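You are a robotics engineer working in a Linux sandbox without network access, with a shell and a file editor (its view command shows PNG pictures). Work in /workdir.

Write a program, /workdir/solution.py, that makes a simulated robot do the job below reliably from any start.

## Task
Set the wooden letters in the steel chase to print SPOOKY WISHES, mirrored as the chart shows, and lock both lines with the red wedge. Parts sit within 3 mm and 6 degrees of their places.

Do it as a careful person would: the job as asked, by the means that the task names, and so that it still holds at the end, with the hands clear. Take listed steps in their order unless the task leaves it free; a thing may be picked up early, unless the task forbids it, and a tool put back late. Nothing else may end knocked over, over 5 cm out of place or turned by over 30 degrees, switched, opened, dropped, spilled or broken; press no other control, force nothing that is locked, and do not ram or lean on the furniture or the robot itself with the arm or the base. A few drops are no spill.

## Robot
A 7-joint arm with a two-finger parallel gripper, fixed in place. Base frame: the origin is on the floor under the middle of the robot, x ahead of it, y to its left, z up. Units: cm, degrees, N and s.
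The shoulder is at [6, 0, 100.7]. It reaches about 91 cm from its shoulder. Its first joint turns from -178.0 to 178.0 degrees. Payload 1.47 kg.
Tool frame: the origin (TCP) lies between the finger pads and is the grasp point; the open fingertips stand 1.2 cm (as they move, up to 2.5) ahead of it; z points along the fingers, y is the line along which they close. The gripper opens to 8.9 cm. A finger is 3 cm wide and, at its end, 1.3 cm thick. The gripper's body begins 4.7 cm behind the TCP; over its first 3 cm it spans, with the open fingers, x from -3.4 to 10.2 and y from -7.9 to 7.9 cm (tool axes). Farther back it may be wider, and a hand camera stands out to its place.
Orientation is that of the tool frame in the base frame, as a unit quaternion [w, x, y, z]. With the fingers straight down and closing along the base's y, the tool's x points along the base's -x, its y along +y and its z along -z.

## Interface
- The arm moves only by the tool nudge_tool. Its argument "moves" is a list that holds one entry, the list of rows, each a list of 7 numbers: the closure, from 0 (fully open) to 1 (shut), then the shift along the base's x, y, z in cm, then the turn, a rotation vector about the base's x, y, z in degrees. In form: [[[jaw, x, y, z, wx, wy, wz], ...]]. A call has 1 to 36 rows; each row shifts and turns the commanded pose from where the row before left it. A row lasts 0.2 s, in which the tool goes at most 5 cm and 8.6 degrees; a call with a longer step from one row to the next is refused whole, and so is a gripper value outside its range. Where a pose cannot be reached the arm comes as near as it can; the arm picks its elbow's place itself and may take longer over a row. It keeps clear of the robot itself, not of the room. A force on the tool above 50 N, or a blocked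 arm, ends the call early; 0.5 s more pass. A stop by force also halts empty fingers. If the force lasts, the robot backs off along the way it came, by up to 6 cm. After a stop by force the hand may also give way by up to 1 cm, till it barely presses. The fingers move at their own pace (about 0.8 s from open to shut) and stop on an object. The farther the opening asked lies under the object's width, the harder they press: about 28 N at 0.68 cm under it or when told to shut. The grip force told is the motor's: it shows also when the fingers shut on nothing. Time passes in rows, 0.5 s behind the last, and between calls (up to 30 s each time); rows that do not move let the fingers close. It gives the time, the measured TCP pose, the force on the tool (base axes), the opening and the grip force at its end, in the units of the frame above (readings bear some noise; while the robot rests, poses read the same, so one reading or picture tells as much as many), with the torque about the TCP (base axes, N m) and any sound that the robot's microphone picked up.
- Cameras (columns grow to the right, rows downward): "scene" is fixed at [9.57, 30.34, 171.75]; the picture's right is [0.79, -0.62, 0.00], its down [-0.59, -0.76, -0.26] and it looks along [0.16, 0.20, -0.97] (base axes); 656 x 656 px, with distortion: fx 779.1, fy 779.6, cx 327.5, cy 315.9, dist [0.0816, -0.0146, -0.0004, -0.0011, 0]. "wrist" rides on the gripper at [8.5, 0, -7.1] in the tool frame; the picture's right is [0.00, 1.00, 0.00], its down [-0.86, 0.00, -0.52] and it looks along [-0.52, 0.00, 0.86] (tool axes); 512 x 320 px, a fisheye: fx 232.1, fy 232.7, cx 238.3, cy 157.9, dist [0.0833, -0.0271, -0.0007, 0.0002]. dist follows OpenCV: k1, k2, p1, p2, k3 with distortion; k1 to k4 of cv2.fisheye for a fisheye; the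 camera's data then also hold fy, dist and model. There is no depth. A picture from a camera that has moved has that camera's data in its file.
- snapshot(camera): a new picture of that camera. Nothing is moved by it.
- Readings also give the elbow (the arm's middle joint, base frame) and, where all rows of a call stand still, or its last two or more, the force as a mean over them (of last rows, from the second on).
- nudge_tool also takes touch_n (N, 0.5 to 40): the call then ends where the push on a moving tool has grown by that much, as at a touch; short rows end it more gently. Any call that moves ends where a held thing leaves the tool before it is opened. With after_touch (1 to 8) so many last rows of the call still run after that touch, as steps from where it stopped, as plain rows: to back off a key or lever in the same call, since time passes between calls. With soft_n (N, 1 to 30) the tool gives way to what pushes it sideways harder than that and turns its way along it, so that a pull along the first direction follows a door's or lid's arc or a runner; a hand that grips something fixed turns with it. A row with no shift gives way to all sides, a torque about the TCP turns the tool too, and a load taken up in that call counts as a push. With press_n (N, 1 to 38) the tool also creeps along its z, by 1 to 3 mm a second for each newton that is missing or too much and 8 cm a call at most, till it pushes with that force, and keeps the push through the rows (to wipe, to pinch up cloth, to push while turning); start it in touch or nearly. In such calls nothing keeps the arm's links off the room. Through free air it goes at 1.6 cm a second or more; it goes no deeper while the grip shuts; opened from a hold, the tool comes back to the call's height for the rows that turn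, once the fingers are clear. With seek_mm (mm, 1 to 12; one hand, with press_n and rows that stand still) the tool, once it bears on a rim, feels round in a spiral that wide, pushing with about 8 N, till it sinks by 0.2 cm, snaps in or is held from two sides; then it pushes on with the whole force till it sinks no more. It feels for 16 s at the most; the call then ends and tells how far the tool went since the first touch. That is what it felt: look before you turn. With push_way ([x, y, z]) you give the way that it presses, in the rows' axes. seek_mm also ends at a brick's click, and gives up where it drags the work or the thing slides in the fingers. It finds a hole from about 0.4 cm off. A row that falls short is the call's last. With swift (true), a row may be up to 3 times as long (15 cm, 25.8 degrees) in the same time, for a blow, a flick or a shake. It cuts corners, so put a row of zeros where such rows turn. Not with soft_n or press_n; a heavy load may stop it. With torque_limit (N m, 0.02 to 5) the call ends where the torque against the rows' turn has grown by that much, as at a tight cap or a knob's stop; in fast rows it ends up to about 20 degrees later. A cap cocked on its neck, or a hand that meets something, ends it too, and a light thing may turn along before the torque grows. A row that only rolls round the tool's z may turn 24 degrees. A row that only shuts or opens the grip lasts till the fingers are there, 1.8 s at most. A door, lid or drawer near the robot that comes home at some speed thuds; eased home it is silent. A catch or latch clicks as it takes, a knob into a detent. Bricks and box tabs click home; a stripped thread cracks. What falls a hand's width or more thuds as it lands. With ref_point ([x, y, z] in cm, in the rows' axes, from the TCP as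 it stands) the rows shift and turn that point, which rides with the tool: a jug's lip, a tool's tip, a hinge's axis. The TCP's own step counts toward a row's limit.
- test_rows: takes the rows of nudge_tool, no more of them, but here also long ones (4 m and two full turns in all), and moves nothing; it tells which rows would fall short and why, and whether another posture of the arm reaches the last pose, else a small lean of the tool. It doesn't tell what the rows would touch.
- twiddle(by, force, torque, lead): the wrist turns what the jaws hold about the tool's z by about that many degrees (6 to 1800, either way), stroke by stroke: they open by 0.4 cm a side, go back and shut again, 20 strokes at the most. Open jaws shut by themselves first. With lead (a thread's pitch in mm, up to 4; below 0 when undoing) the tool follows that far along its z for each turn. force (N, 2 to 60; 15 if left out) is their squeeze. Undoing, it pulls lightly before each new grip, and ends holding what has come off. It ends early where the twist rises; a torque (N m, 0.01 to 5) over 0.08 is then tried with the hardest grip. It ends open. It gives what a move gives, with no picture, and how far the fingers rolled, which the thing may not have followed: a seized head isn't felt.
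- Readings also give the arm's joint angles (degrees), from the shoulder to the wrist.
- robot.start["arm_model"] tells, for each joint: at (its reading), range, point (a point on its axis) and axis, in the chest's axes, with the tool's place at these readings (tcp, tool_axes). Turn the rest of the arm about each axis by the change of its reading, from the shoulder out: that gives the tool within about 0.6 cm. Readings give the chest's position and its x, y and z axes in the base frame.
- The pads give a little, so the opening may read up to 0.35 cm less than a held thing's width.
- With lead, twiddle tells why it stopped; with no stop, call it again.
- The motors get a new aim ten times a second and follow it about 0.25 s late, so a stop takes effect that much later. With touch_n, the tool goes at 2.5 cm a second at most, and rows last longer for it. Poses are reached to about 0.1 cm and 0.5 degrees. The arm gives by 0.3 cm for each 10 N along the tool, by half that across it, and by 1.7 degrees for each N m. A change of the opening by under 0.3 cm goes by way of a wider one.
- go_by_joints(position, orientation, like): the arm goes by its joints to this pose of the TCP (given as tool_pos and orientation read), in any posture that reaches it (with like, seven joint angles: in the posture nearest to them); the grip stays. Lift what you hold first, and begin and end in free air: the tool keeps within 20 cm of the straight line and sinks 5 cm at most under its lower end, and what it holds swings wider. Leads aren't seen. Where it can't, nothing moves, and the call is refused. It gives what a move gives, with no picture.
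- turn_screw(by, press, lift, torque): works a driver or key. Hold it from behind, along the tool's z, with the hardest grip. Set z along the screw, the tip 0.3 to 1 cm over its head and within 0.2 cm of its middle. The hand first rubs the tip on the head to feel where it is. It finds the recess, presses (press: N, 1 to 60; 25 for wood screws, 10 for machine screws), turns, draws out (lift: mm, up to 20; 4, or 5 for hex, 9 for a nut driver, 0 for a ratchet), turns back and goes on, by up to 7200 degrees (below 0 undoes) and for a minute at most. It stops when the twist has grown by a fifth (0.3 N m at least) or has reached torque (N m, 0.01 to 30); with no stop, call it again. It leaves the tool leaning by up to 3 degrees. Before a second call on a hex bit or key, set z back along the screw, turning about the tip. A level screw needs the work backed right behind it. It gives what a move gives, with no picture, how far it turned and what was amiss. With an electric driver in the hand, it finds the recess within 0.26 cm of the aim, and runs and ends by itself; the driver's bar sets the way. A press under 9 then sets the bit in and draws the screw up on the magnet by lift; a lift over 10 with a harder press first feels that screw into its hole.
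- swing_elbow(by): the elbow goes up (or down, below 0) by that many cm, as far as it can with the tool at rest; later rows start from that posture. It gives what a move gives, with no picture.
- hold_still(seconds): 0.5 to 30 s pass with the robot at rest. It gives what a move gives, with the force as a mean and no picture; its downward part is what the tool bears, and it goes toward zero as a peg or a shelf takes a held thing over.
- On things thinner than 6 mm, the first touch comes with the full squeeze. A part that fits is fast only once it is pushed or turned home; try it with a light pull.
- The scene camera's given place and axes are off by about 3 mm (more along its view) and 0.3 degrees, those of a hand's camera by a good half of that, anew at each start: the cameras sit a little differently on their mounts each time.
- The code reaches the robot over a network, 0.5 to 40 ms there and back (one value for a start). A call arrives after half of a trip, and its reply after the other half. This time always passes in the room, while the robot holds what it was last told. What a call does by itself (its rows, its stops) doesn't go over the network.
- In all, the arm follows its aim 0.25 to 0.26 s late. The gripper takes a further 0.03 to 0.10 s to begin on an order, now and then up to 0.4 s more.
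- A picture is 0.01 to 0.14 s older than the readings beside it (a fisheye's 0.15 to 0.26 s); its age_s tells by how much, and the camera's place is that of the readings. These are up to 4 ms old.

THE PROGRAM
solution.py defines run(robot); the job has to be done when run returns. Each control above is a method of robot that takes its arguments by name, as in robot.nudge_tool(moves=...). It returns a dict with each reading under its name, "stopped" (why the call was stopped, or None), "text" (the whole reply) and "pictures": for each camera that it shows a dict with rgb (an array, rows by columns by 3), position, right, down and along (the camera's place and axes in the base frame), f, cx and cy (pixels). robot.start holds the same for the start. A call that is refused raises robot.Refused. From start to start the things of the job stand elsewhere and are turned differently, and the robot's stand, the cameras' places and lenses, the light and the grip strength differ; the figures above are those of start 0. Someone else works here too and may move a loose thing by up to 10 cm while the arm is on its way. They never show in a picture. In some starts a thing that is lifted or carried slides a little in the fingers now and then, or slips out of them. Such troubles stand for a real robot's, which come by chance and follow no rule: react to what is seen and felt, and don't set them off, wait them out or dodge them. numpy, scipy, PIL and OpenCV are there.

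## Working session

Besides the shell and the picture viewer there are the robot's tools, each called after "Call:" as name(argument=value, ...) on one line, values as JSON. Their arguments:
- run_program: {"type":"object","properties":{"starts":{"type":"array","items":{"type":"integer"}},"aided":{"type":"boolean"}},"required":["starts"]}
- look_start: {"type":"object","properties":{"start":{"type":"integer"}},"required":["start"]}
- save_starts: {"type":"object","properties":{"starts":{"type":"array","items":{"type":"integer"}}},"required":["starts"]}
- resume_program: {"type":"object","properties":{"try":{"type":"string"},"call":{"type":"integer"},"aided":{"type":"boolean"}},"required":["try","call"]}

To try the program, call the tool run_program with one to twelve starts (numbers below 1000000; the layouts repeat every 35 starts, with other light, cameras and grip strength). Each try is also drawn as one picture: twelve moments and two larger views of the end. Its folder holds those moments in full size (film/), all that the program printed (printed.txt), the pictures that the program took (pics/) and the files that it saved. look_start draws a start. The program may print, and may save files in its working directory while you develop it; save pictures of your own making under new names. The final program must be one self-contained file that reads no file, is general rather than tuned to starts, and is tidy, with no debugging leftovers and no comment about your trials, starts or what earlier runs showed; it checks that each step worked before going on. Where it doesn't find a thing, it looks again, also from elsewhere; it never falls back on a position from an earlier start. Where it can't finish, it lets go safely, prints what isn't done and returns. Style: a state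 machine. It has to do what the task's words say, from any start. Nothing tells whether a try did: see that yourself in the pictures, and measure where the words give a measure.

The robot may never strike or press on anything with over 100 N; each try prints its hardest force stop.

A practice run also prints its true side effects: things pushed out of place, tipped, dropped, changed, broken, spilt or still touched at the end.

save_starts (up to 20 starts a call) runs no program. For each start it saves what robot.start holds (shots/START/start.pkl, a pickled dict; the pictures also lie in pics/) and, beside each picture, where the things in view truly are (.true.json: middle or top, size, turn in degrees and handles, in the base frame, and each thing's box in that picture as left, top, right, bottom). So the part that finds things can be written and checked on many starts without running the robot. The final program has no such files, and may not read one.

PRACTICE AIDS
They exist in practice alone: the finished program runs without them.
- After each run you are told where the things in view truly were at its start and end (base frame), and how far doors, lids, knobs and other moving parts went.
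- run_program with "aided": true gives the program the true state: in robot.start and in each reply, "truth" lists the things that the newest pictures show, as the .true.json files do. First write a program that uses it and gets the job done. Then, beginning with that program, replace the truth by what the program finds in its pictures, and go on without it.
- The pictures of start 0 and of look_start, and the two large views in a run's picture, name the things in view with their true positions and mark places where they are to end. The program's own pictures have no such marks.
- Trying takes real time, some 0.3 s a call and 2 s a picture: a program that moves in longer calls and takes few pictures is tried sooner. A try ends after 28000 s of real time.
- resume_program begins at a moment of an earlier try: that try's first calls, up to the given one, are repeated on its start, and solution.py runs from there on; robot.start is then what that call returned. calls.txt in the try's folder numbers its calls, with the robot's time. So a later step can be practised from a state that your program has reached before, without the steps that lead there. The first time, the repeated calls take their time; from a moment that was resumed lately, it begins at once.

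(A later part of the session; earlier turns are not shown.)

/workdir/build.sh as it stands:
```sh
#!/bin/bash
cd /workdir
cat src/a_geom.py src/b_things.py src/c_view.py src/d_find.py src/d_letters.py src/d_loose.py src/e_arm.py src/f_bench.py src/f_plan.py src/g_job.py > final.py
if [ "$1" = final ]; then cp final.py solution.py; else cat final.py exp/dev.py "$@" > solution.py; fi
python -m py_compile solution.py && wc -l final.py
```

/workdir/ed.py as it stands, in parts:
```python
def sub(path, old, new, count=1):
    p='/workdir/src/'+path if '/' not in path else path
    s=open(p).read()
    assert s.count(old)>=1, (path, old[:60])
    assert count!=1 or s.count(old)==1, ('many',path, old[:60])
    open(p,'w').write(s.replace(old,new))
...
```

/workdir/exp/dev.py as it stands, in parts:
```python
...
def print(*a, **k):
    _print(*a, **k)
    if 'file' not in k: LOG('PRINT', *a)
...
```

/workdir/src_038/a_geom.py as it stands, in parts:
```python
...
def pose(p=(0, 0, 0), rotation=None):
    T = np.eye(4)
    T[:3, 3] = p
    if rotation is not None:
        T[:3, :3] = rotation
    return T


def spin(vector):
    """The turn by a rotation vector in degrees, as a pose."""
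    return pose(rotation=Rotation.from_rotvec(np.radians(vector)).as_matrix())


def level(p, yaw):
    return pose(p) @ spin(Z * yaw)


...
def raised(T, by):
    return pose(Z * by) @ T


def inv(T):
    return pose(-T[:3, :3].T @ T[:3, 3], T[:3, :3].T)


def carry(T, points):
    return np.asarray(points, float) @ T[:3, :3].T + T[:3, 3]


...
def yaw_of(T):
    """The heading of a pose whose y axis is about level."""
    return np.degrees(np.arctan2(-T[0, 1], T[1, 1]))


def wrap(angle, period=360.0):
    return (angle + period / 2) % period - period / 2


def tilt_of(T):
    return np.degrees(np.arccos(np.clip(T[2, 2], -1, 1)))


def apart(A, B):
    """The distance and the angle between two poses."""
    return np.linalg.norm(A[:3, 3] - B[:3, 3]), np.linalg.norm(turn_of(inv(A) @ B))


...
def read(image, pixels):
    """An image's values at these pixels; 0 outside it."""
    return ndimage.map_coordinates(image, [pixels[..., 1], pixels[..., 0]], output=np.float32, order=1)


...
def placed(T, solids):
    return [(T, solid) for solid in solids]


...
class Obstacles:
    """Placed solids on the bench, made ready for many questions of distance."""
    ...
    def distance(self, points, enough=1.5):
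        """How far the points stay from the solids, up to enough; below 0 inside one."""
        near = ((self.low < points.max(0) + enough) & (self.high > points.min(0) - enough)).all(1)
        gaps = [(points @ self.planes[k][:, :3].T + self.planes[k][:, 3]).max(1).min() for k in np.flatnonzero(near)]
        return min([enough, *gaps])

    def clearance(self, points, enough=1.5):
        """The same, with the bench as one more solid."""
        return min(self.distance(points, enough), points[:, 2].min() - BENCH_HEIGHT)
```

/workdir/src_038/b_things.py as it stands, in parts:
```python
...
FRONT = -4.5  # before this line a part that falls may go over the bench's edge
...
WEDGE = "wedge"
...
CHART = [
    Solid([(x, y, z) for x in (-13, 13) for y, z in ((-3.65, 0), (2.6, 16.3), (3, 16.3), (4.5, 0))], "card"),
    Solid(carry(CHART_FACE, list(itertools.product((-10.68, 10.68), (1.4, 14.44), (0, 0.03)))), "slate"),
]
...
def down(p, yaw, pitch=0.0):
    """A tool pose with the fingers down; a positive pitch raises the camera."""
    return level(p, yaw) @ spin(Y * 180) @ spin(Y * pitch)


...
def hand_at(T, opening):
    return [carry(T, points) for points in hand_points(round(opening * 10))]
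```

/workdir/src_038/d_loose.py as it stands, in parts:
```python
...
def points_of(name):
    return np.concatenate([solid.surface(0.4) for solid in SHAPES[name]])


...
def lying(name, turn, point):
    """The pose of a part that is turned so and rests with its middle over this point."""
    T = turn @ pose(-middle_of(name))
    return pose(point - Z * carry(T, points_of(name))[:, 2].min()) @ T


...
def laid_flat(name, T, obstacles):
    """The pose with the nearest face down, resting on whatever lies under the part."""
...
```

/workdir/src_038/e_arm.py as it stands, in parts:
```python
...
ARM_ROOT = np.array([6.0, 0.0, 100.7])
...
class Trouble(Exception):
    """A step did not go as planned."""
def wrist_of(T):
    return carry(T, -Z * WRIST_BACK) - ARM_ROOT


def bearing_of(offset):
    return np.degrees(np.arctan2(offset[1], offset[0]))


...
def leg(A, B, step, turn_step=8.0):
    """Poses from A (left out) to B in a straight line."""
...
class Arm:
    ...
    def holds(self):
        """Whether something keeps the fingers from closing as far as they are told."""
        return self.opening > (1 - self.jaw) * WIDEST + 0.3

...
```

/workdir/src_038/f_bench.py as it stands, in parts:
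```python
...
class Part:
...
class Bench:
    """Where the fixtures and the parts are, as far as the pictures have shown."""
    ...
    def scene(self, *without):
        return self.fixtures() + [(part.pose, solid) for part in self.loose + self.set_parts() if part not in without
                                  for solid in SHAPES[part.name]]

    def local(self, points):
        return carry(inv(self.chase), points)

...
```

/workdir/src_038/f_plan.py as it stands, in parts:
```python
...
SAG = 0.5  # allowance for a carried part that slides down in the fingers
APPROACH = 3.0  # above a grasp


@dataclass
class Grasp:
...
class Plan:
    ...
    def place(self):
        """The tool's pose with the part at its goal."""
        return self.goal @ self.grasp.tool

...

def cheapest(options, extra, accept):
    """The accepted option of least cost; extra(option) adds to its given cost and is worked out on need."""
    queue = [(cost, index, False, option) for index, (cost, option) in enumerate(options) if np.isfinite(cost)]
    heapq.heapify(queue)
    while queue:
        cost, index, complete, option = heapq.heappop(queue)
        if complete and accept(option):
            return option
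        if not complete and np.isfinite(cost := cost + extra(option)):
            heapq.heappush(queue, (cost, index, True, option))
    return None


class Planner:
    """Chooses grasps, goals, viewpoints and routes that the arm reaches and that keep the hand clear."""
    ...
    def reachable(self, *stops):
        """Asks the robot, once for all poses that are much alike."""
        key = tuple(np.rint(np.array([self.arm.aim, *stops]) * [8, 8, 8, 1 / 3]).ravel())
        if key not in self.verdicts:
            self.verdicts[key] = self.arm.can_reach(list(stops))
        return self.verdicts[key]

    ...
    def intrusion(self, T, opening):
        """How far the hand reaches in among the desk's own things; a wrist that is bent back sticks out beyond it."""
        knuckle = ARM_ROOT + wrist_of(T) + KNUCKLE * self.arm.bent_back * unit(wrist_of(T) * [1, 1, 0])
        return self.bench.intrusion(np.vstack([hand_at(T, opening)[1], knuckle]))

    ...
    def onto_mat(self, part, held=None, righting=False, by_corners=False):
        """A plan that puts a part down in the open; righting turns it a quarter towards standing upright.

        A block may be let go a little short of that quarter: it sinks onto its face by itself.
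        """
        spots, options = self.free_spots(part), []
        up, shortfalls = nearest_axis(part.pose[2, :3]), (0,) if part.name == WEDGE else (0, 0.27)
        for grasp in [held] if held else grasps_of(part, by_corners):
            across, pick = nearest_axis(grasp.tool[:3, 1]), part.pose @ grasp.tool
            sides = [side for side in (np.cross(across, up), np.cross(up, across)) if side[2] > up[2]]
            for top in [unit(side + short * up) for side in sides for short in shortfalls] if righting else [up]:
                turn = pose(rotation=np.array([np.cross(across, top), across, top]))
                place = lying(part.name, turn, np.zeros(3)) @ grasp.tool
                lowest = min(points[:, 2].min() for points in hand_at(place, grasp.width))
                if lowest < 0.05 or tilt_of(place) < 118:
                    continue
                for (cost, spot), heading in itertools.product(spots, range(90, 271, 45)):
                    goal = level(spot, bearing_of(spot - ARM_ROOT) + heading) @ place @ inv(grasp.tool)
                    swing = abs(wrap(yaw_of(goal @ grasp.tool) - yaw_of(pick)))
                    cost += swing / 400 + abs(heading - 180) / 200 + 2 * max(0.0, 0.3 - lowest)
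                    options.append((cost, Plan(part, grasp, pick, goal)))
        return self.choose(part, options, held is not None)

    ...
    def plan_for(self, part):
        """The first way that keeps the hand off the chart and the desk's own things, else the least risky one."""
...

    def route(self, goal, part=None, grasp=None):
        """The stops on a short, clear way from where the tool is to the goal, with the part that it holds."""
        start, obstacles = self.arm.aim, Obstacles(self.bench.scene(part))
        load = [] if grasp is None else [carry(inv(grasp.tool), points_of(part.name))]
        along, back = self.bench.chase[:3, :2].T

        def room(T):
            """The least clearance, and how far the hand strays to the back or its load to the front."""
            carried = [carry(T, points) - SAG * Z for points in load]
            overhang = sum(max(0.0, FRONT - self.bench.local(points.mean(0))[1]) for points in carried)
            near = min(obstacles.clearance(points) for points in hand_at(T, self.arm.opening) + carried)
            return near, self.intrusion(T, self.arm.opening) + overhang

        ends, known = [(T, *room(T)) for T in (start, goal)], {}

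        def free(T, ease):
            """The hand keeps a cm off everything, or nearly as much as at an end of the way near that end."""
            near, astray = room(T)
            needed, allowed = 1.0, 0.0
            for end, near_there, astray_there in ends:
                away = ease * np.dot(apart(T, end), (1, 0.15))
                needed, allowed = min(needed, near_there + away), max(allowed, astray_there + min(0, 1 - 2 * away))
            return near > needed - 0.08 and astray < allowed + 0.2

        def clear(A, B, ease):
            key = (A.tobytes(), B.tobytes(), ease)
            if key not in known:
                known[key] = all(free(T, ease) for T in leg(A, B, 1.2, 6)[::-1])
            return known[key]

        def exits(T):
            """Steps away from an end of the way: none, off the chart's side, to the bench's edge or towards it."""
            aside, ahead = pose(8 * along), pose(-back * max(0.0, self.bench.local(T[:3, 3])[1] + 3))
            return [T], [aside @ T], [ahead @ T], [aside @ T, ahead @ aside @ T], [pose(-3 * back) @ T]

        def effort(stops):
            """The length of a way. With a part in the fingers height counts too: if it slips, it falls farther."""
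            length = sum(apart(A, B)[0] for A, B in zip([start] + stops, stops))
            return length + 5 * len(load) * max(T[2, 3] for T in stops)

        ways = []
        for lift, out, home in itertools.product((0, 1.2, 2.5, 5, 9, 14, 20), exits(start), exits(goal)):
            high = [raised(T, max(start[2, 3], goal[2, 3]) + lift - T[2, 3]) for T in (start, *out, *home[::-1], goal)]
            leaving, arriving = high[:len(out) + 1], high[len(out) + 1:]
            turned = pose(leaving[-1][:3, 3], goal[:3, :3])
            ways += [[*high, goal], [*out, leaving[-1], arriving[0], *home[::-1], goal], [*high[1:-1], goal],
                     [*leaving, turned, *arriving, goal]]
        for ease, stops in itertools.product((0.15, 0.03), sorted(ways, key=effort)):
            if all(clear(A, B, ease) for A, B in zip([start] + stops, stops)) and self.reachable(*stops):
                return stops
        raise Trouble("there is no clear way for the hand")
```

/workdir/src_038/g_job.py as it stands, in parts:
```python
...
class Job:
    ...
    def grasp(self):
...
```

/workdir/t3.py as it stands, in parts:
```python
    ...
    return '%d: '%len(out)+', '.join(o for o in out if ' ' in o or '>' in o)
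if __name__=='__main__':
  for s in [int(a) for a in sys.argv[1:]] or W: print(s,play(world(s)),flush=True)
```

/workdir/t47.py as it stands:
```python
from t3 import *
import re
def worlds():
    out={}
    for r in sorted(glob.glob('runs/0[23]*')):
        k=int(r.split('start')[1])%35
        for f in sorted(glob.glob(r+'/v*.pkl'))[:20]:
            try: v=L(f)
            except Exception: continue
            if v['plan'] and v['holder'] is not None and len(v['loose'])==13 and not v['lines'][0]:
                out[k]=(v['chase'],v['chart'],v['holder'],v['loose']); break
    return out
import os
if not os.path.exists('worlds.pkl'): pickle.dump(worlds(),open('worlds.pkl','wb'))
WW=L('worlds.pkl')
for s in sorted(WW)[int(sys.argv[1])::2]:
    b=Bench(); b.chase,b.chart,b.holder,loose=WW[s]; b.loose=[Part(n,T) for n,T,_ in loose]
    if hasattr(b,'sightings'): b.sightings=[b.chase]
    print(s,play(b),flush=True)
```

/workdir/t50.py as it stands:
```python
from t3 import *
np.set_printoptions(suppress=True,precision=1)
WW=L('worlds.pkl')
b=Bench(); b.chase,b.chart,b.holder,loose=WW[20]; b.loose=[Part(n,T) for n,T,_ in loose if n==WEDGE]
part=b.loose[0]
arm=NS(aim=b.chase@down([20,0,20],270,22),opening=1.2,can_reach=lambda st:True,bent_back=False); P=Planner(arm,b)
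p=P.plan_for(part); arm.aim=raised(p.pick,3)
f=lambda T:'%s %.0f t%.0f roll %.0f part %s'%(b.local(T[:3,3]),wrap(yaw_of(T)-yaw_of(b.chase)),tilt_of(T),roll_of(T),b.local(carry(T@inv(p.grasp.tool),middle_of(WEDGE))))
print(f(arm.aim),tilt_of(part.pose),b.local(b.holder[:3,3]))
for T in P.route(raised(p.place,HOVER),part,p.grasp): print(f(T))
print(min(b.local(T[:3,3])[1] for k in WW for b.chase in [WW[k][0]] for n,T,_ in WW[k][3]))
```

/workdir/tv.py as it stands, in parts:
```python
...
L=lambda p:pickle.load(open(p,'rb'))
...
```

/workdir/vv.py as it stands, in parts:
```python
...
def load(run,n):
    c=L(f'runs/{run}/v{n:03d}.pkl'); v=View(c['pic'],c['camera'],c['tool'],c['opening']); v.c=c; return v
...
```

```bash
cd /workdir && cat > t51.py <<'E'
from t3 import *
WW=L('worlds.pkl')
for k in (15,20,2):
  b=Bench(); b.chase,b.chart,b.holder,loose=WW[k]
  for name,axis in ((WEDGE,Y),('S',X),('S',Y)):
    out=[]
    for h in range(0,360,30):
        spot=carry(b.chase,[22,3,0]); T=lying(name,spin(axis*90),spot)
        top=T[:3,2]; T=level(spot,bearing_of(spot-ARM_ROOT)+h-bearing_of(top))@pose(-spot)@T
        part=Part(name,T); b.loose=[part]
        arm=NS(aim=b.chase@down([20,0,20],270,22),opening=1.2,can_reach=lambda st:True,bent_back=False); P=Planner(arm,b)
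        p=P.onto_mat(part,righting=True)
        out.append('%d:%s'%(h,'-' if p is None else '%.0f/%.0f/r%.0f'%(np.degrees(np.arcsin(p.pick[2,0])),np.degrees(np.arcsin(p.place[2,0])),np.linalg.norm(wrist_of(p.pick)))))
    print(k,name,axis,'d%.0f'%np.linalg.norm((spot-ARM_ROOT)[:2]),*out,flush=True)
E
time python t51.py; grep -n "def lying" -A12 src/*.py | cut -d- -f3- | cut -c1-130
```

```text
15 wedge [0. 1. 0.] d49 0:-30/60/r63 30:-30/60/r62 60:-30/60/r58 90:60/-30/r56 120:60/-30/r44 150:60/-30/r33 180:60/-30/r27 210:60/-30/r33 240:60/-30/r44 270:60/-30/r56 300:-30/60/r58 330:-30/60/r62
15 S [1. 0. 0.] d49 0:-20/55/r59 30:-20/55/r58 60:-20/55/r55 90:-20/55/r50 120:-20/55/r45 150:60/-15/r33 180:60/-15/r28 210:-20/55/r41 240:-20/55/r45 270:-20/55/r50 300:-20/55/r55 330:-20/55/r58
15 S [0. 1. 0.] d49 0:-20/55/r59 30:-20/55/r58 60:-20/55/r55 90:-20/55/r50 120:-20/55/r45 150:-20/55/r41 180:60/-15/r29 210:-20/55/r41 240:-20/55/r45 270:-20/55/r50 300:-20/55/r55 330:-20/55/r58
20 wedge [0. 1. 0.] d54 0:-30/60/r68 30:-30/60/r67 60:45/-45/r67 90:60/-30/r60 120:60/-30/r48 150:60/-30/r37 180:60/-30/r32 210:60/-30/r37 240:60/-30/r48 270:60/-30/r60 300:-30/60/r62 330:-30/60/r67
20 S [1. 0. 0.] d54 0:-20/55/r64 30:-20/55/r63 60:-20/55/r59 90:-20/55/r55 120:-20/55/r50 150:60/-15/r38 180:60/-15/r33 210:60/-15/r38 240:-20/55/r50 270:-20/55/r55 300:-20/55/r59 330:-20/55/r63
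20 S [0. 1. 0.] d54 0:-20/55/r64 30:-20/55/r63 60:-20/55/r59 90:-20/55/r55 120:-20/55/r50 150:-20/55/r46 180:60/-15/r33 210:-20/55/r46 240:-20/55/r50 270:-20/55/r55 300:-20/55/r59 330:-20/55/r63
2 wedge [0. 1. 0.] d63 0:- 30:- 60:-30/60/r71 90:60/-30/r68 120:60/-30/r56 150:60/-30/r45 180:60/-30/r40 210:60/-30/r45 240:60/-30/r56 270:60/-30/r68 300:-30/60/r71 330:-
2 S [1. 0. 0.] d63 0:- 30:-20/55/r71 60:-20/55/r68 90:-20/55/r63 120:-20/55/r58 150:60/-15/r46 180:60/-15/r41 210:60/-15/r46 240:-20/55/r58 270:-20/55/r63 300:-20/55/r68 330:-20/55/r71
2 S [0. 1. 0.] d63 0:- 30:-20/55/r71 60:-20/55/r68 90:-20/55/r63 120:-20/55/r58 150:60/-15/r46 180:60/-15/r41 210:60/-15/r46 240:-20/55/r58 270:-20/55/r63 300:-20/55/r68 330:-20/55/r71
src/d_loose.py:16:def lying(name, turn, point):
    """The pose of a part that is turned so and rests with its middle over this point."""
    T = turn @ pose(-middle_of(name))
    return pose(point - Z * carry(T, points_of(name))[:, 2].min()) @ T


def stray_colour(view, colour, known):
    """Where a picture shows this colour and no known thing accounts for it."""
    owners = [(T, solid) for T, solid in known if solid.material in (colour, "card")]
    return view.colours[colour] * view.clear(owners)


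def stray_spots(view, colour, known, step=0.25):
real	1m19.325s
user	1m19.395s
sys	0m0.088s
```

```bash
cd /workdir && python - <<'E'
import pickle,glob
for f in sorted(glob.glob('runs/038_start365/v*.pkl'))[25:42]:
    v=pickle.load(open(f,'rb')); t=v['truth']; t=t.get('things',t) if isinstance(t,dict) else t
    print(f[-7:-4],[(x['centre'][:2],x['yaw']) for x in t if 'chart' in x['name']],end='; ')
E
echo; grep -n "chart" runs/038_start365/log.txt | head -2; grep -n "^CHART\|^HOLDER" -A5 src/b_things.py | cut -c1-140 | head -16; grep -n "def hand_at" -B32 -A10 src/*.py | cut -d- -f3- | cut -c1-130
```

```text
026 []; 027 []; 028 []; 029 []; 030 []; 031 []; 032 [([14.1, 68.3], -45.0)]; 033 [([14.1, 68.3], -45.0)]; 034 []; 035 [([14.1, 68.3], -45.0)]; 036 [([14.1, 68.3], -45.0)]; 037 [([14.1, 68.3], -45.0)]; 038 []; 039 [([14.9, 68.8], -41.0)]; 040 [([14.9, 68.8], -41.0)]; 041 []; 042 []; 
6:  chase [12.22 56.08 75.  ] -45.147856122394565 chart [-7.36  9.73 -0.  ] yaw 0.1 tilt 0
11:HOLDER_FLOOR = 0.4
12-WEDGE_PLACE = pose([-6.17, 0, BED])
13-
14-# A block's frame: at the middle of its foot, x across the letter, y towards its head.
15-WIDTHS = dict(S=1.8, P=1.96, O=2.12, K=2.27, Y=2.03, W=3.1, I=1.33, H=2.37, E=1.89)
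16-BODY, SHOULDER, TYPE_HIGH = 2.8, 2.15, 2.3
--
88:HOLDER = [box(xs, ys, (0, 1.7), "wood") for side in (-1, 1)
89-          for xs, ys in (((side * 0.95, side * 1.95), (-4.95, 4.95)), ((-1.95, 1.95), (side * 3.95, side * 4.95)))]
90:HOLDER.append(box((-1.5, 1.5), (-4.5, 4.5), (0, HOLDER_FLOOR), "wood"))
91-
92-ON_CHART = ("card", "slate")
93:CHART_FACE = pose([0, -3.65, 0]) @ spin(X * 69)
94:CHART = [
95-    Solid([(x, y, z) for x in (-13, 13) for y, z in ((-3.65, 0), (2.6, 16.3), (3, 16.3), (4.5, 0))], "card"),
96-    Solid(carry(CHART_FACE, list(itertools.product((-10.68, 10.68), (1.4, 14.44), (0, 0.03)))), "slate"),
    inner, tip = opening / 2, finger_tip(opening)
    moving = ((inner - 0.3, tip - 3.3), (inner + 2.0, tip - 3.3), (inner + 3.7, tip - 5.6), (inner - 0.3, -5))
    outer = ((5.2, -9.0), (8.4, -7.4), (8.4, -6.0), (7.6, -4.4), (6.5, -4.4))
    body = box((-2.6, 2.6), (-5.3, 5.3), (-9, -4.4), "link")
    return [body] + mirrored(1.8, moving, "link") + mirrored(1.0, outer, "link")


@functools.cache
def hand_shape(opening):
    return pad_shape(opening) + plate_shape(opening) + link_shape(opening)


@functools.cache
def wrist_points():
    """Points on the gripper's body, the camera with its bracket, and the wrist."""
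    barrel = [(5 * np.cos(a), 5 * np.sin(a), z) for a in np.radians(range(0, 360, 30)) for z in (-12, -30)]
    solids = [box((-3.5, 3.5), (-5.3, 5.3), (-12, -6), "link"), box((-5.4, -3), (-3, 3), (-12.5, -7.5), "link"),
              box((6.8, 10.2), (-1.5, 1.5), (-9.2, -5.3), "link"), box((3, 8), (-1, 1), (-12, -7.5), "link")]
    return np.concatenate([solid.surface(1.2) for solid in solids] + [Solid(barrel, "link").surface(2.0)])


@functools.cache
def hand_points(tenths):
    """Points on the fingers and on the rest of the hand, at an opening in tenths of a cm."""
    opening = tenths / 10
    inner, tip = opening / 2, finger_tip(opening)
    bulk = mirrored(PAD, list(itertools.product((inner, inner + FINGER), (tip - 3.3, tip))), "finger")
    fingers = np.concatenate([solid.surface(0.3) for solid in bulk + plate_shape(opening)])
    links = np.concatenate([solid.surface(1.0) for solid in link_shape(opening)])
    return fingers[fingers[:, 2] > tip - 3], np.r_[links, wrist_points()]


src/b_things.py:169:def hand_at(T, opening):
    return [carry(T, points) for points in hand_points(round(opening * 10))]
```

```bash
cd /workdir && cat > t52.py <<'E'
from t3 import *
np.set_printoptions(suppress=True,precision=1)
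def state(f):
    v=L(f); b=Bench(); b.chase,b.chart,b.holder=v['chase'],v['chart'],v['holder']; b.loose=[Part(n,T) for n,T,_ in v['loose']]; b.lines=tuple([Part(n,T) for n,T,_ in l] for l in v['lines']); return v,b
def rep(b,arm,stops):
    ch=Obstacles(placed(b.chart,CHART))
    for A,B in zip([arm.aim]+stops,stops):
        if max(apart(A,B))>.01: print('  ->',b.local(B[:3,3]),'%.0f t%.0f'%(wrap(yaw_of(B)-yaw_of(b.chase)),tilt_of(B)),'chart',np.array([ch.distance(np.vstack(hand_at(T,arm.opening)),6) for T in leg(A,B,4)])[:18])
if __name__=='__main__':
    v,b=state('runs/038_start365/v037.pkl'); v2,b2=state('runs/038_start365/v038.pkl')
    arm=NS(aim=v['tool'],opening=4.2,can_reach=lambda st:True,bent_back=False); P=Planner(arm,b)
    rep(b,arm,P.route(v2['tool']))
    v3,b3=state('runs/038_start365/v039.pkl'); part=[p for p in b2.loose if p.name=='O' and np.linalg.norm(p.pose[:3,3]-v2['plan'][0][1][:3,3])<1][0]
    g=Grasp(v3['plan'][1],2.8); arm=NS(aim=raised(part.pose@g.tool,3),opening=2.8,can_reach=lambda st:True,bent_back=True); P=Planner(arm,b2)
    print('bring'); rep(b2,arm,P.route(v3['tool'],part,g))
E
python t52.py; grep -n "class Obstacles" -A32 src/*.py | cut -d- -f3- | cut -c1-130
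```

```text
  -> [7.  2.3 9.8] 90 t170 chart [3.9 4.2 4.5]
  -> [23.2  8.8  9.8] -147 t120 chart [4.1 3.7 3.3 2.9 2.6 2.3 1.9 1.1 1.2 1.4 2.7 3.3 3.9 4.9 5.6 5.2 4.4 3.8]
  -> [23.2 11.8  7.3] -147 t120 chart [3.6]
bring
  -> [25.8 10.6  8.3] 33 t120 chart [6]
  -> [3.3 2.4 8.3] -0 t120 chart [6.  6.  5.3 1.8 1.8 0.9]
src/a_geom.py:182:class Obstacles:
    """Placed solids on the bench, made ready for many questions of distance."""

    def __init__(self, scene):
        corners = [carry(T, solid.corners) for T, solid in scene]
        self.low = np.reshape([points.min(0) for points in corners], (-1, 3))
        self.high = np.reshape([points.max(0) for points in corners], (-1, 3))
        self.planes = [solid.planes @ inv(T) for T, solid in scene]

    def distance(self, points, enough=1.5):
        """How far the points stay from the solids, up to enough; below 0 inside one."""
        near = ((self.low < points.max(0) + enough) & (self.high > points.min(0) - enough)).all(1)
        gaps = [(points @ self.planes[k][:, :3].T + self.planes[k][:, 3]).max(1).min() for k in np.flatnonzero(near)]
        return min([enough, *gaps])

    def clearance(self, points, enough=1.5):
        """The same, with the bench as one more solid."""
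        return min(self.distance(points, enough), points[:, 2].min() - BENCH_HEIGHT)
```

```bash
cd /workdir && cat ed.py | head -20 && python - <<'E'
from ed import *
f='src/f_plan.py'
s=open(f).read()
i=s.index('    def route(self, goal')
s=s[:i]+'''    def route(self, goal, part=None, grasp=None):
        """The stops on a short, clear way from where the tool is to the goal, with the part that it holds."""
        bench, start = self.bench, self.arm.aim
        obstacles, chart = Obstacles(bench.scene(part)), Obstacles(placed(bench.chart, CHART))
        load = [] if grasp is None else [carry(inv(grasp.tool), points_of(part.name))]
        along, back = bench.chase[:3, :2].T

        def load_at(T):
            return [bench.local(carry(T, points.mean(0))) for points in load]

        def room(T):
            """The clearance of anything and of the chart, and how far the hand or its load strays off the mat."""
            fingers, body = hand_at(T, self.arm.opening)
            carried = [carry(T, points) - SAG * Z for points in load]
            near = min(obstacles.clearance(points) for points in [fingers, body, *carried])
            overhang = sum(max(0.0, FRONT - y) for _, y, _ in load_at(T))
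            return np.array([near, chart.distance(body, MARGINS[1])]), self.intrusion(T, self.arm.opening) + overhang

        ends, known = [(T, *room(T)) for T in (start, goal)], {}

        def free(T, ease):
            """The hand keeps its margins, or nearly as much as at an end of the way near that end."""
            near, astray = room(T)
            needed, allowed = MARGINS, 0.0
            for end, near_there, astray_there in ends:
                away = ease * np.dot(apart(T, end), (1, 0.15))
                needed = np.minimum(needed, near_there + away)
                allowed = max(allowed, astray_there + min(0, 1 - 2 * away))
            return np.all(near > needed - 0.08) and astray < allowed + 0.2

        def clear(A, B, ease):
            key = (A.tobytes(), B.tobytes(), ease)
            if key not in known:
                known[key] = all(free(T, ease) for T in leg(A, B, 1.2, 6)[::-1])
            return known[key]

        def exits(T):
            """Steps away from an end of the way: none, off the chart's side, to the bench's edge or towards it."""
            aside, ahead = pose(8 * along), pose(-back * max(0.0, bench.local(T[:3, 3])[1] + 3))
            return [T], [aside @ T], [ahead @ T], [aside @ T, ahead @ aside @ T], [pose(-3 * back) @ T]

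        def effort(stops):
            """The length of a way. With a part in the fingers, height and time near the bench's edge count too."""
            cost = 5 * len(load) * max(T[2, 3] for T in stops)
            for A, B in zip([start] + stops, stops):
                distance, angle = apart(A, B)
                peril = sum(max(0.0, FRONT + 0.4 * height - y) for _, y, height in load_at(A) + load_at(B))
                cost += distance + peril * max(distance / 4, angle / 8)
            return cost

        ways = []
        for lift, out, home in itertools.product((0, 1.2, 2.5, 5, 9, 14, 20), exits(start), exits(goal)):
            high = [raised(T, max(start[2, 3], goal[2, 3]) + lift - T[2, 3]) for T in (start, *out, *home[::-1], goal)]
            leaving, arriving = high[:len(out) + 1], high[len(out) + 1:]
            turned, shifted = pose(leaving[-1][:3, 3], goal[:3, :3]), pose(arriving[0][:3, 3], start[:3, :3])
            ways += [[*high, goal], [*out, leaving[-1], arriving[0], *home[::-1], goal], [*high[1:-1], goal],
                     [*leaving, turned, *arriving, goal], [*leaving, shifted, *arriving, goal]]
        for ease, stops in itertools.product((0.15, 0.03), sorted(ways, key=effort)):
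            if all(clear(A, B, ease) for A, B in zip([start] + stops, stops)) and self.reachable(*stops):
                return stops
        raise Trouble("there is no clear way for the hand")


'''
open(f,'w').write(s)
sub(f,'APPROACH = 3.0  # above a grasp\n','APPROACH = 3.0  # above a grasp\nMARGINS = np.array([1.0, 2.8])  # on the hand\'s way: from anything, and from the chart\n')
sub(f,'''                    cost += swing / 400 + abs(heading - 180) / 200 + 2 * max(0.0, 0.3 - lowest)
''','''                    averted = max(-0.5, goal[:3, 2] @ self.bench.chase[:3, 1])
                    cost += swing / 400 + abs(heading - 180) / 200 + 2 * max(0.0, 0.3 - lowest) + 1.5 * averted
''')
sub(f,'''        A block may be let go a little short of that quarter: it sinks onto its face by itself.
''','''        A block may be let go a little short of that quarter: it sinks onto its face by itself. A part that ends on
        its side had best turn its top to the bench's front, where the hand has room to right it.
''')
E
./build.sh && python t50.py && python t52.py; (python t47.py 0 > e0.txt & python t47.py 1 > e1.txt; wait); nproc
```

```text
def sub(path, old, new, count=1):
    p='/workdir/src/'+path if '/' not in path else path
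    s=open(p).read()
    assert s.count(old)>=1, (path, old[:60])
    assert count!=1 or s.count(old)==1, ('many',path, old[:60])
    open(p,'w').write(s.replace(old,new))
def between(path, start, end, new):
    p='/workdir/src/'+path
    s=open(p).read(); i=s.index(start); j=s.index(end,i+1) if end else len(s)
    open(p,'w').write(s[:i]+new+s[j:])
2033 final.py
[46.  -9.9  5.9] -42 t120 roll -105 part [44.1 -8.2  3.8] 90.00000007244302 [39.5  1.4 -0. ]
[46.  -9.9  8.2] -42 t120 roll -105 part [44.1 -8.2  6.1]
[46.  -9.9  8.2] -42 t120 roll -105 part [44.1 -8.2  6.1]
[30.8 -0.4  8.2] -42 t120 roll -91 part [28.9  1.3  6.1]
[30.8 -0.4  8.2] -85 t150 roll 0 part [31.  -2.5  5.7]
[30.8 -0.4  8.2] -85 t150 roll 0 part [31.  -2.5  5.7]
[30.8 -0.4  8.2] -85 t150 roll 0 part [31.  -2.5  5.7]
-7.653426726572754
  -> [-1.   2.3  7.3] 90 t170 chart [3.6]
  -> [7.  2.3 7.3] 90 t170 chart [3.6 3.6 3.6]
  -> [23.2  8.8  7.3] 90 t170 chart [2.4 3.2 3.9 6.  6. ]
  -> [23.2  8.8  7.3] -147 t120 chart [6. 6. 6. 6. 6. 6. 6. 6. 6. 6. 6. 6. 6. 6. 6. 6. 6. 6.]
  -> [23.2 11.8  7.3] -147 t120 chart [3.6]
bring
  -> [25.8 10.6  8.3] 33 t120 chart [6]
  -> [3.3 2.4 8.3] -0 t120 chart [6.  6.  5.3 1.8 1.8 0.9]
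2
```

```bash
cd /workdir && diff <(sort -n e.txt) <(cat e0.txt e1.txt | sort -n) | cut -c1-200
```

```text
1,2c1,2
< 0 14: W|20 h5, I>mat|45
< 1 13: Y|-10 h5 c0.9
---
> 0 14: W|20 h5, I>mat|45 9s
> 1 13: Y|-10 c0.9
6c6
< 6 15: P>mat|20, Y>matx20, S|30 c1.0
---
> 6 15: P>mat|20 h6, Y>matx20 r5s, S|30 c1.0
8,12c8,12
< 8 16: K>matx20, E>mat|45, S>mat|20
< 9 15: E>mat|30, S>matx0
< 10 15: S>mat|20, Kx0 c0.9, H>mat|60 c0.5
< 13 14: P>matx10
< 15 15: Y>mat|20, H>mat|60 r6s
---
> 8 16: K>matx20, E>mat|45 10s, S>mat|20
> 9 15: E>mat|30 13s, S>matx0
> 10 15: S>mat|20, O|45 h7, Kx0 c0.9, H>mat|60 c0.5 14s
> 13 14: P>matx10 8s
> 15 15: Sx10 h5, Y>mat|20, H>mat|60 11s
15c15
< 20 14: w>mat|60 h7
---
> 20 14: Y|-10 h5, w>mat|60 h6
18c18
< 25 16: S>mat|0, P>matx30, Y>matx10
---
> 25 16: S>mat|0, P>matx30, K|0 h5, Y>matx10
20,22c20,22
< 30 14: Y>mat|30
< 31 14: Ox20 h5, S|0 h5, S>matx60
< 32 14: S>mat|60, S|10 h5
---
> 30 14: Ox10 h7, K|0 h7, Y>mat|30
> 31 14: Ox20 h5, S|0 h5, S>matx60, S|0 h5
> 32 14: S>mat|60, O|10 h9
24c24
< 34 13: 
---
> 34 13: Y|20 h-2
```

```bash
cd /workdir && python - <<'E'
from ed import *
f='src/f_plan.py'
s=open(f).read()
i=s.index('    def route(self, goal')
s=s[:i]+'''    def route(self, goal, part=None, grasp=None):
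        """The stops on a short, clear way from where the tool is to the goal, with the part that it holds."""
        bench, start, opening = self.bench, self.arm.aim, self.arm.opening
        obstacles, (along, back) = Obstacles(bench.scene(part)), bench.chase[:3, :2].T
        load = [] if grasp is None else [carry(inv(grasp.tool), points_of(part.name))]

        def overhang(T, spread):
            """How far the load is out before the mat, with so much more for each cm of its height."""
            middles = [bench.local(carry(T, points.mean(0))) for points in load]
            return sum(max(0.0, FRONT + spread * height - y) for _, y, height in middles)

        def room(T):
            """The least clearance, how near the hand is to the chart, and how far it or its load strays off the mat."""
            carried = [carry(T, points) - SAG * Z for points in load]
            near = min(obstacles.clearance(points) for points in hand_at(T, opening) + carried)
            return near, self.brushing(T, opening, 2.8), self.intrusion(T, opening) + overhang(T, 0)

        ends, known = [(T, *room(T)) for T in (start, goal)], {}

        def hazard(T):
            """What it costs to pass here. The hand keeps a cm off everything; near an end, nearly as much as there."""
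            near, brushing, astray = room(T)
            for ease, cost in ((0.15, 0), (0.03, 150)):
                needed, excused, allowed = 1.0, 0.0, 0.0
                for end, near_there, brushing_there, astray_there in ends:
                    away = ease * np.dot(apart(T, end), (1, 0.15))
                    needed, excused = min(needed, near_there + away), max(excused, brushing_there - away)
                    allowed = max(allowed, astray_there + min(0, 1 - 2 * away))
                if near > needed - 0.08 and astray < allowed + 0.2:
                    return cost + 2 * max(0.0, brushing - excused) + 0.4 * overhang(T, 0.4)
            return np.inf

        def leg_hazard(A, B):
            key, total = (A.tobytes(), B.tobytes()), 0.0
            if key not in known:
                for T in leg(A, B, 1.2, 6)[::-1] if max(apart(A, B)) > 0.01 else ():
                    if np.isinf(total := total + hazard(T)):
                        break
                known[key] = total
            return known[key]

        def way_hazard(stops):
            total = 0.0
            for A, B in zip([start] + stops, stops):
                if np.isinf(total := total + leg_hazard(A, B)):
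                    break
            return total

        def exits(T):
            """Steps away from an end of the way: none, off the chart's side, to the bench's edge or towards it."""
            aside, ahead = pose(8 * along), pose(-back * max(0.0, bench.local(T[:3, 3])[1] + 3))
            return [T], [aside @ T], [ahead @ T], [aside @ T, ahead @ aside @ T], [pose(-3 * back) @ T]

        def effort(stops):
            """The length of a way. With a part in the fingers height counts too: if it slips, it falls farther."""
            length = sum(apart(A, B)[0] for A, B in zip([start] + stops, stops))
            return length + 5 * len(load) * max(T[2, 3] for T in stops)

        ways = []
        for lift, out, home in itertools.product((0, 1.2, 2.5, 5, 9, 14, 20), exits(start), exits(goal)):
            high = [raised(T, max(start[2, 3], goal[2, 3]) + lift - T[2, 3]) for T in (start, *out, *home[::-1], goal)]
            leaving, arriving = high[:len(out) + 1], high[len(out) + 1:]
            turned, shifted = pose(leaving[-1][:3, 3], goal[:3, :3]), pose(arriving[0][:3, 3], start[:3, :3])
            ways += [[*high, goal], [*out, leaving[-1], arriving[0], *home[::-1], goal], [*high[1:-1], goal],
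                     [*leaving, turned, *arriving, goal], [*leaving, shifted, *arriving, goal]]
        stops = cheapest([(effort(stops), stops) for stops in ways], way_hazard, lambda stops: self.reachable(*stops))
        if stops is None:
            raise Trouble("there is no clear way for the hand")
        return stops


'''
s=s.replace("MARGINS = np.array([1.0, 2.8])  # on the hand's way: from anything, and from the chart\n","")
# a shared sum that stops at the first blocked step
s=s.replace('''        def leg_hazard(A, B):
            key, total = (A.tobytes(), B.tobytes()), 0.0
            if key not in known:
                for T in leg(A, B, 1.2, 6)[::-1] if max(apart(A, B)) > 0.01 else ():
                    if np.isinf(total := total + hazard(T)):
                        break
                known[key] = total
            return known[key]

        def way_hazard(stops):
            total = 0.0
            for A, B in zip([start] + stops, stops):
                if np.isinf(total := total + leg_hazard(A, B)):
                    break
            return total
''','''        def leg_hazard(A, B):
            key = (A.tobytes(), B.tobytes())
            if key not in known:
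                known[key] = total(map(hazard, leg(A, B, 1.2, 6)[::-1])) if max(apart(A, B)) > 0.01 else 0.0
            return known[key]
''')
s=s.replace('''        stops = cheapest([(effort(stops), stops) for stops in ways], way_hazard, lambda stops: self.reachable(*stops))
        if stops is None:
            raise Trouble("there is no clear way for the hand")
        return stops
''','''        best = cheapest([(effort(stops), stops) for stops in ways],
                        lambda stops: total(map(leg_hazard, [start] + stops, stops)),
                        lambda stops: self.reachable(*stops))
        if best is None:
            raise Trouble("there is no clear way for the hand")
        return best
''')
s=s.replace('''def cheapest(options''','''def total(costs):
    """The sum of these costs; none is worked out after an infinite one."""
    so_far = 0.0
    for cost in costs:
        if np.isinf(so_far := so_far + cost):
            break
    return so_far


def cheapest(options''')
open(f,'w').write(s)
E
grep -n "\btotal\b" src/*.py | grep -v f_plan | cut -c1-140; ./build.sh && python t50.py && python t52.py; time (python t47.py 0 > e0.txt & python t47.py 1 > e1.txt; wait);  diff <(sort -n e.txt | sed 's/ [0-9]*s\b//g') <(cat e0.txt e1.txt | sort -n| sed 's/ [0-9]*s\b//g') | cut -c1-200
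```

```text
src/c_view.py:186:    own, total, spread = inv(frame) @ T, np.zeros(6), np.maximum(spread, 1e-4)
src/c_view.py:206:            change = np.linalg.solve(weighted @ J + np.eye(6), weighted @ miss - total / spread)
src/c_view.py:207:        total += change * spread
src/c_view.py:208:        T = frame @ pose(total[:3]) @ spin(total[3:]) @ own
2041 final.py
[46.  -9.9  5.9] -42 t120 roll -105 part [44.1 -8.2  3.8] 90.00000007244302 [39.5  1.4 -0. ]
[46.  -9.9  8.2] -42 t120 roll -105 part [44.1 -8.2  6.1]
[46.  -9.9  8.2] -42 t120 roll -105 part [44.1 -8.2  6.1]
[30.8 -0.4  8.2] -42 t120 roll -91 part [28.9  1.3  6.1]
[30.8 -0.4  8.2] -85 t150 roll 0 part [31.  -2.5  5.7]
[30.8 -0.4  8.2] -85 t150 roll 0 part [31.  -2.5  5.7]
[30.8 -0.4  8.2] -85 t150 roll 0 part [31.  -2.5  5.7]
-7.653426726572754
  -> [-1.   2.3  7.3] 90 t170 chart [3.6]
  -> [7.  2.3 7.3] 90 t170 chart [3.6 3.6 3.6]
  -> [23.2 11.8  7.3] 90 t170 chart [1.9 2.6 3.1 6.  6. ]
  -> [23.2 11.8  7.3] -147 t120 chart [6. 6. 6. 6. 6. 6. 6. 6. 6. 6. 6. 6. 6. 6. 6. 6. 6. 6.]
bring
  -> [25.8 10.6  8.3] 33 t120 chart [6]
  -> [3.3 2.4 8.3] -0 t120 chart [6.  6.  5.3 1.8 1.8 0.9]
Still running in the background as job /tmp/bash_jobs.1000/af3490cb2632 (pid 4633).
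```

```bash
cd /workdir && cat e0.txt e1.txt | cut -c1-200
```

```text
0 14: W|20 h5, I>mat|45 9s, S|0 r6s
2 14: P>matx60 c0.5, S|0 r6s
5 14: Y>mat|0, W|0 r7s, S|0 r7s
7 13: S|0 r7s
9 15: E>mat|30 13s, S>matx0
13 14: P>matx10 8s, E|0 r9s
17 13: Y|10 h5
20 14: w>mat|60 h6
23 13: Kx20 c0.8, S|0 r7s
26 13: E|0 r11s
31 14: Ox20 h5 r7s, W|0 r6s, S|0 h5, H|0 r13s, E|0 r5s, S>matx60 10s, S|0 h5
33 13: W|0 r14s
1 13: Y|-10 c0.9
4 14: P>matx45, W|0 h5
6 15: P>mat|20, Y>matx20, S|30 c1.0
8 16: K>matx20, I|0 r6s, H|0 r7s, E>mat|45 11s, S>mat|20
10 15: S>mat|20, O|45 h7, Kx0 c0.9, H>mat|60 c0.5 14s
15 15: Sx10 h5, Y>mat|20, H>mat|60 r6s 12s
19 15: S>matx20, Y>matx20
22 14: Y>matx20
25 16: S>mat|0, P>matx30, Ox0 r5s, Y>matx10 r6s, I|0 r10s
30 14: Ox10 r6s, K|0 r5s, Y>mat|30, I|0 r10s
```

```bash
cd /workdir && tail -n +16 /tmp/bash_jobs.1000/af3490cb2632/stdout | grep -E "^> (32|34|30)" | cut -c1-160; tail -2 e1.txt; sed -i 's/\btotal(/summed(/g' src/f_plan.py && cat > t53.py <<'E'
from t3 import *
WW=L('worlds.pkl')
for k in (15,2):
  b=Bench(); b.chase,b.chart,b.holder,loose=WW[k]
  for name,axis in ((WEDGE,Y),('S',X),('S',X*2)):
    out=[]
    for h in range(0,360,60) if k==15 else (0,120,300):
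        spot=carry(b.chase,[30,12,0]); T=lying(name,spin(axis*90),spot)
        T=level(spot,yaw_of(b.chase)+h)@pose(-spot)@T
        part=Part(name,T); b.loose=[part]
        arm=NS(aim=b.chase@down([20,0,20],270,22),opening=1.2,can_reach=lambda st:True,bent_back=False); P=Planner(arm,b); b.wanted=lambda:{}
        n=0
        while not part.upright and n<5:
            p=P.plan_for(part); n+=1
            if p is None: n=-n; break
            P.used.append(p.goal); part.pose=laid_flat(name,p.goal,Obstacles([]))
        out.append('%d:%d'%(h,n))
    print(k,name,axis,*out,flush=True)
E
./build.sh; time python t53.py
```

```text
> 30 14: Ox10 r6s, K|0 r5s, Y>mat|30, I|0 r10s
> 32 14: S>mat|60, O|10 r6s, K|0 r6s, Y|-10 r8s, W|0 r6s, Ix0 r6s, H|0 r6s, S|10 r12s, w|0 r5s
> 34 13: Y|20 r9s
32 14: S>mat|60 9s, O|10 r6s, K|0 r6s, Y|-10 r8s, W|0 r6s, Ix0 r6s, H|0 r6s, S|10 r12s, w|0 r5s
34 13: Y|20 r9s
2041 final.py
15 wedge [0. 1. 0.] 0:2 60:2 120:2 180:2 240:1 300:1
15 S [1. 0. 0.] 0:1 60:1 120:2 180:2 240:2 300:1
15 S [2. 0. 0.] 0:2 60:2 120:2 180:2 240:2 300:2
2 wedge [0. 1. 0.] 0:2 120:2 300:1
2 S [1. 0. 0.] 0:1 120:2 300:1
2 S [2. 0. 0.] 0:2 120:2 300:2
real	3m10.894s
user	3m9.482s
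sys	0m0.284s
```

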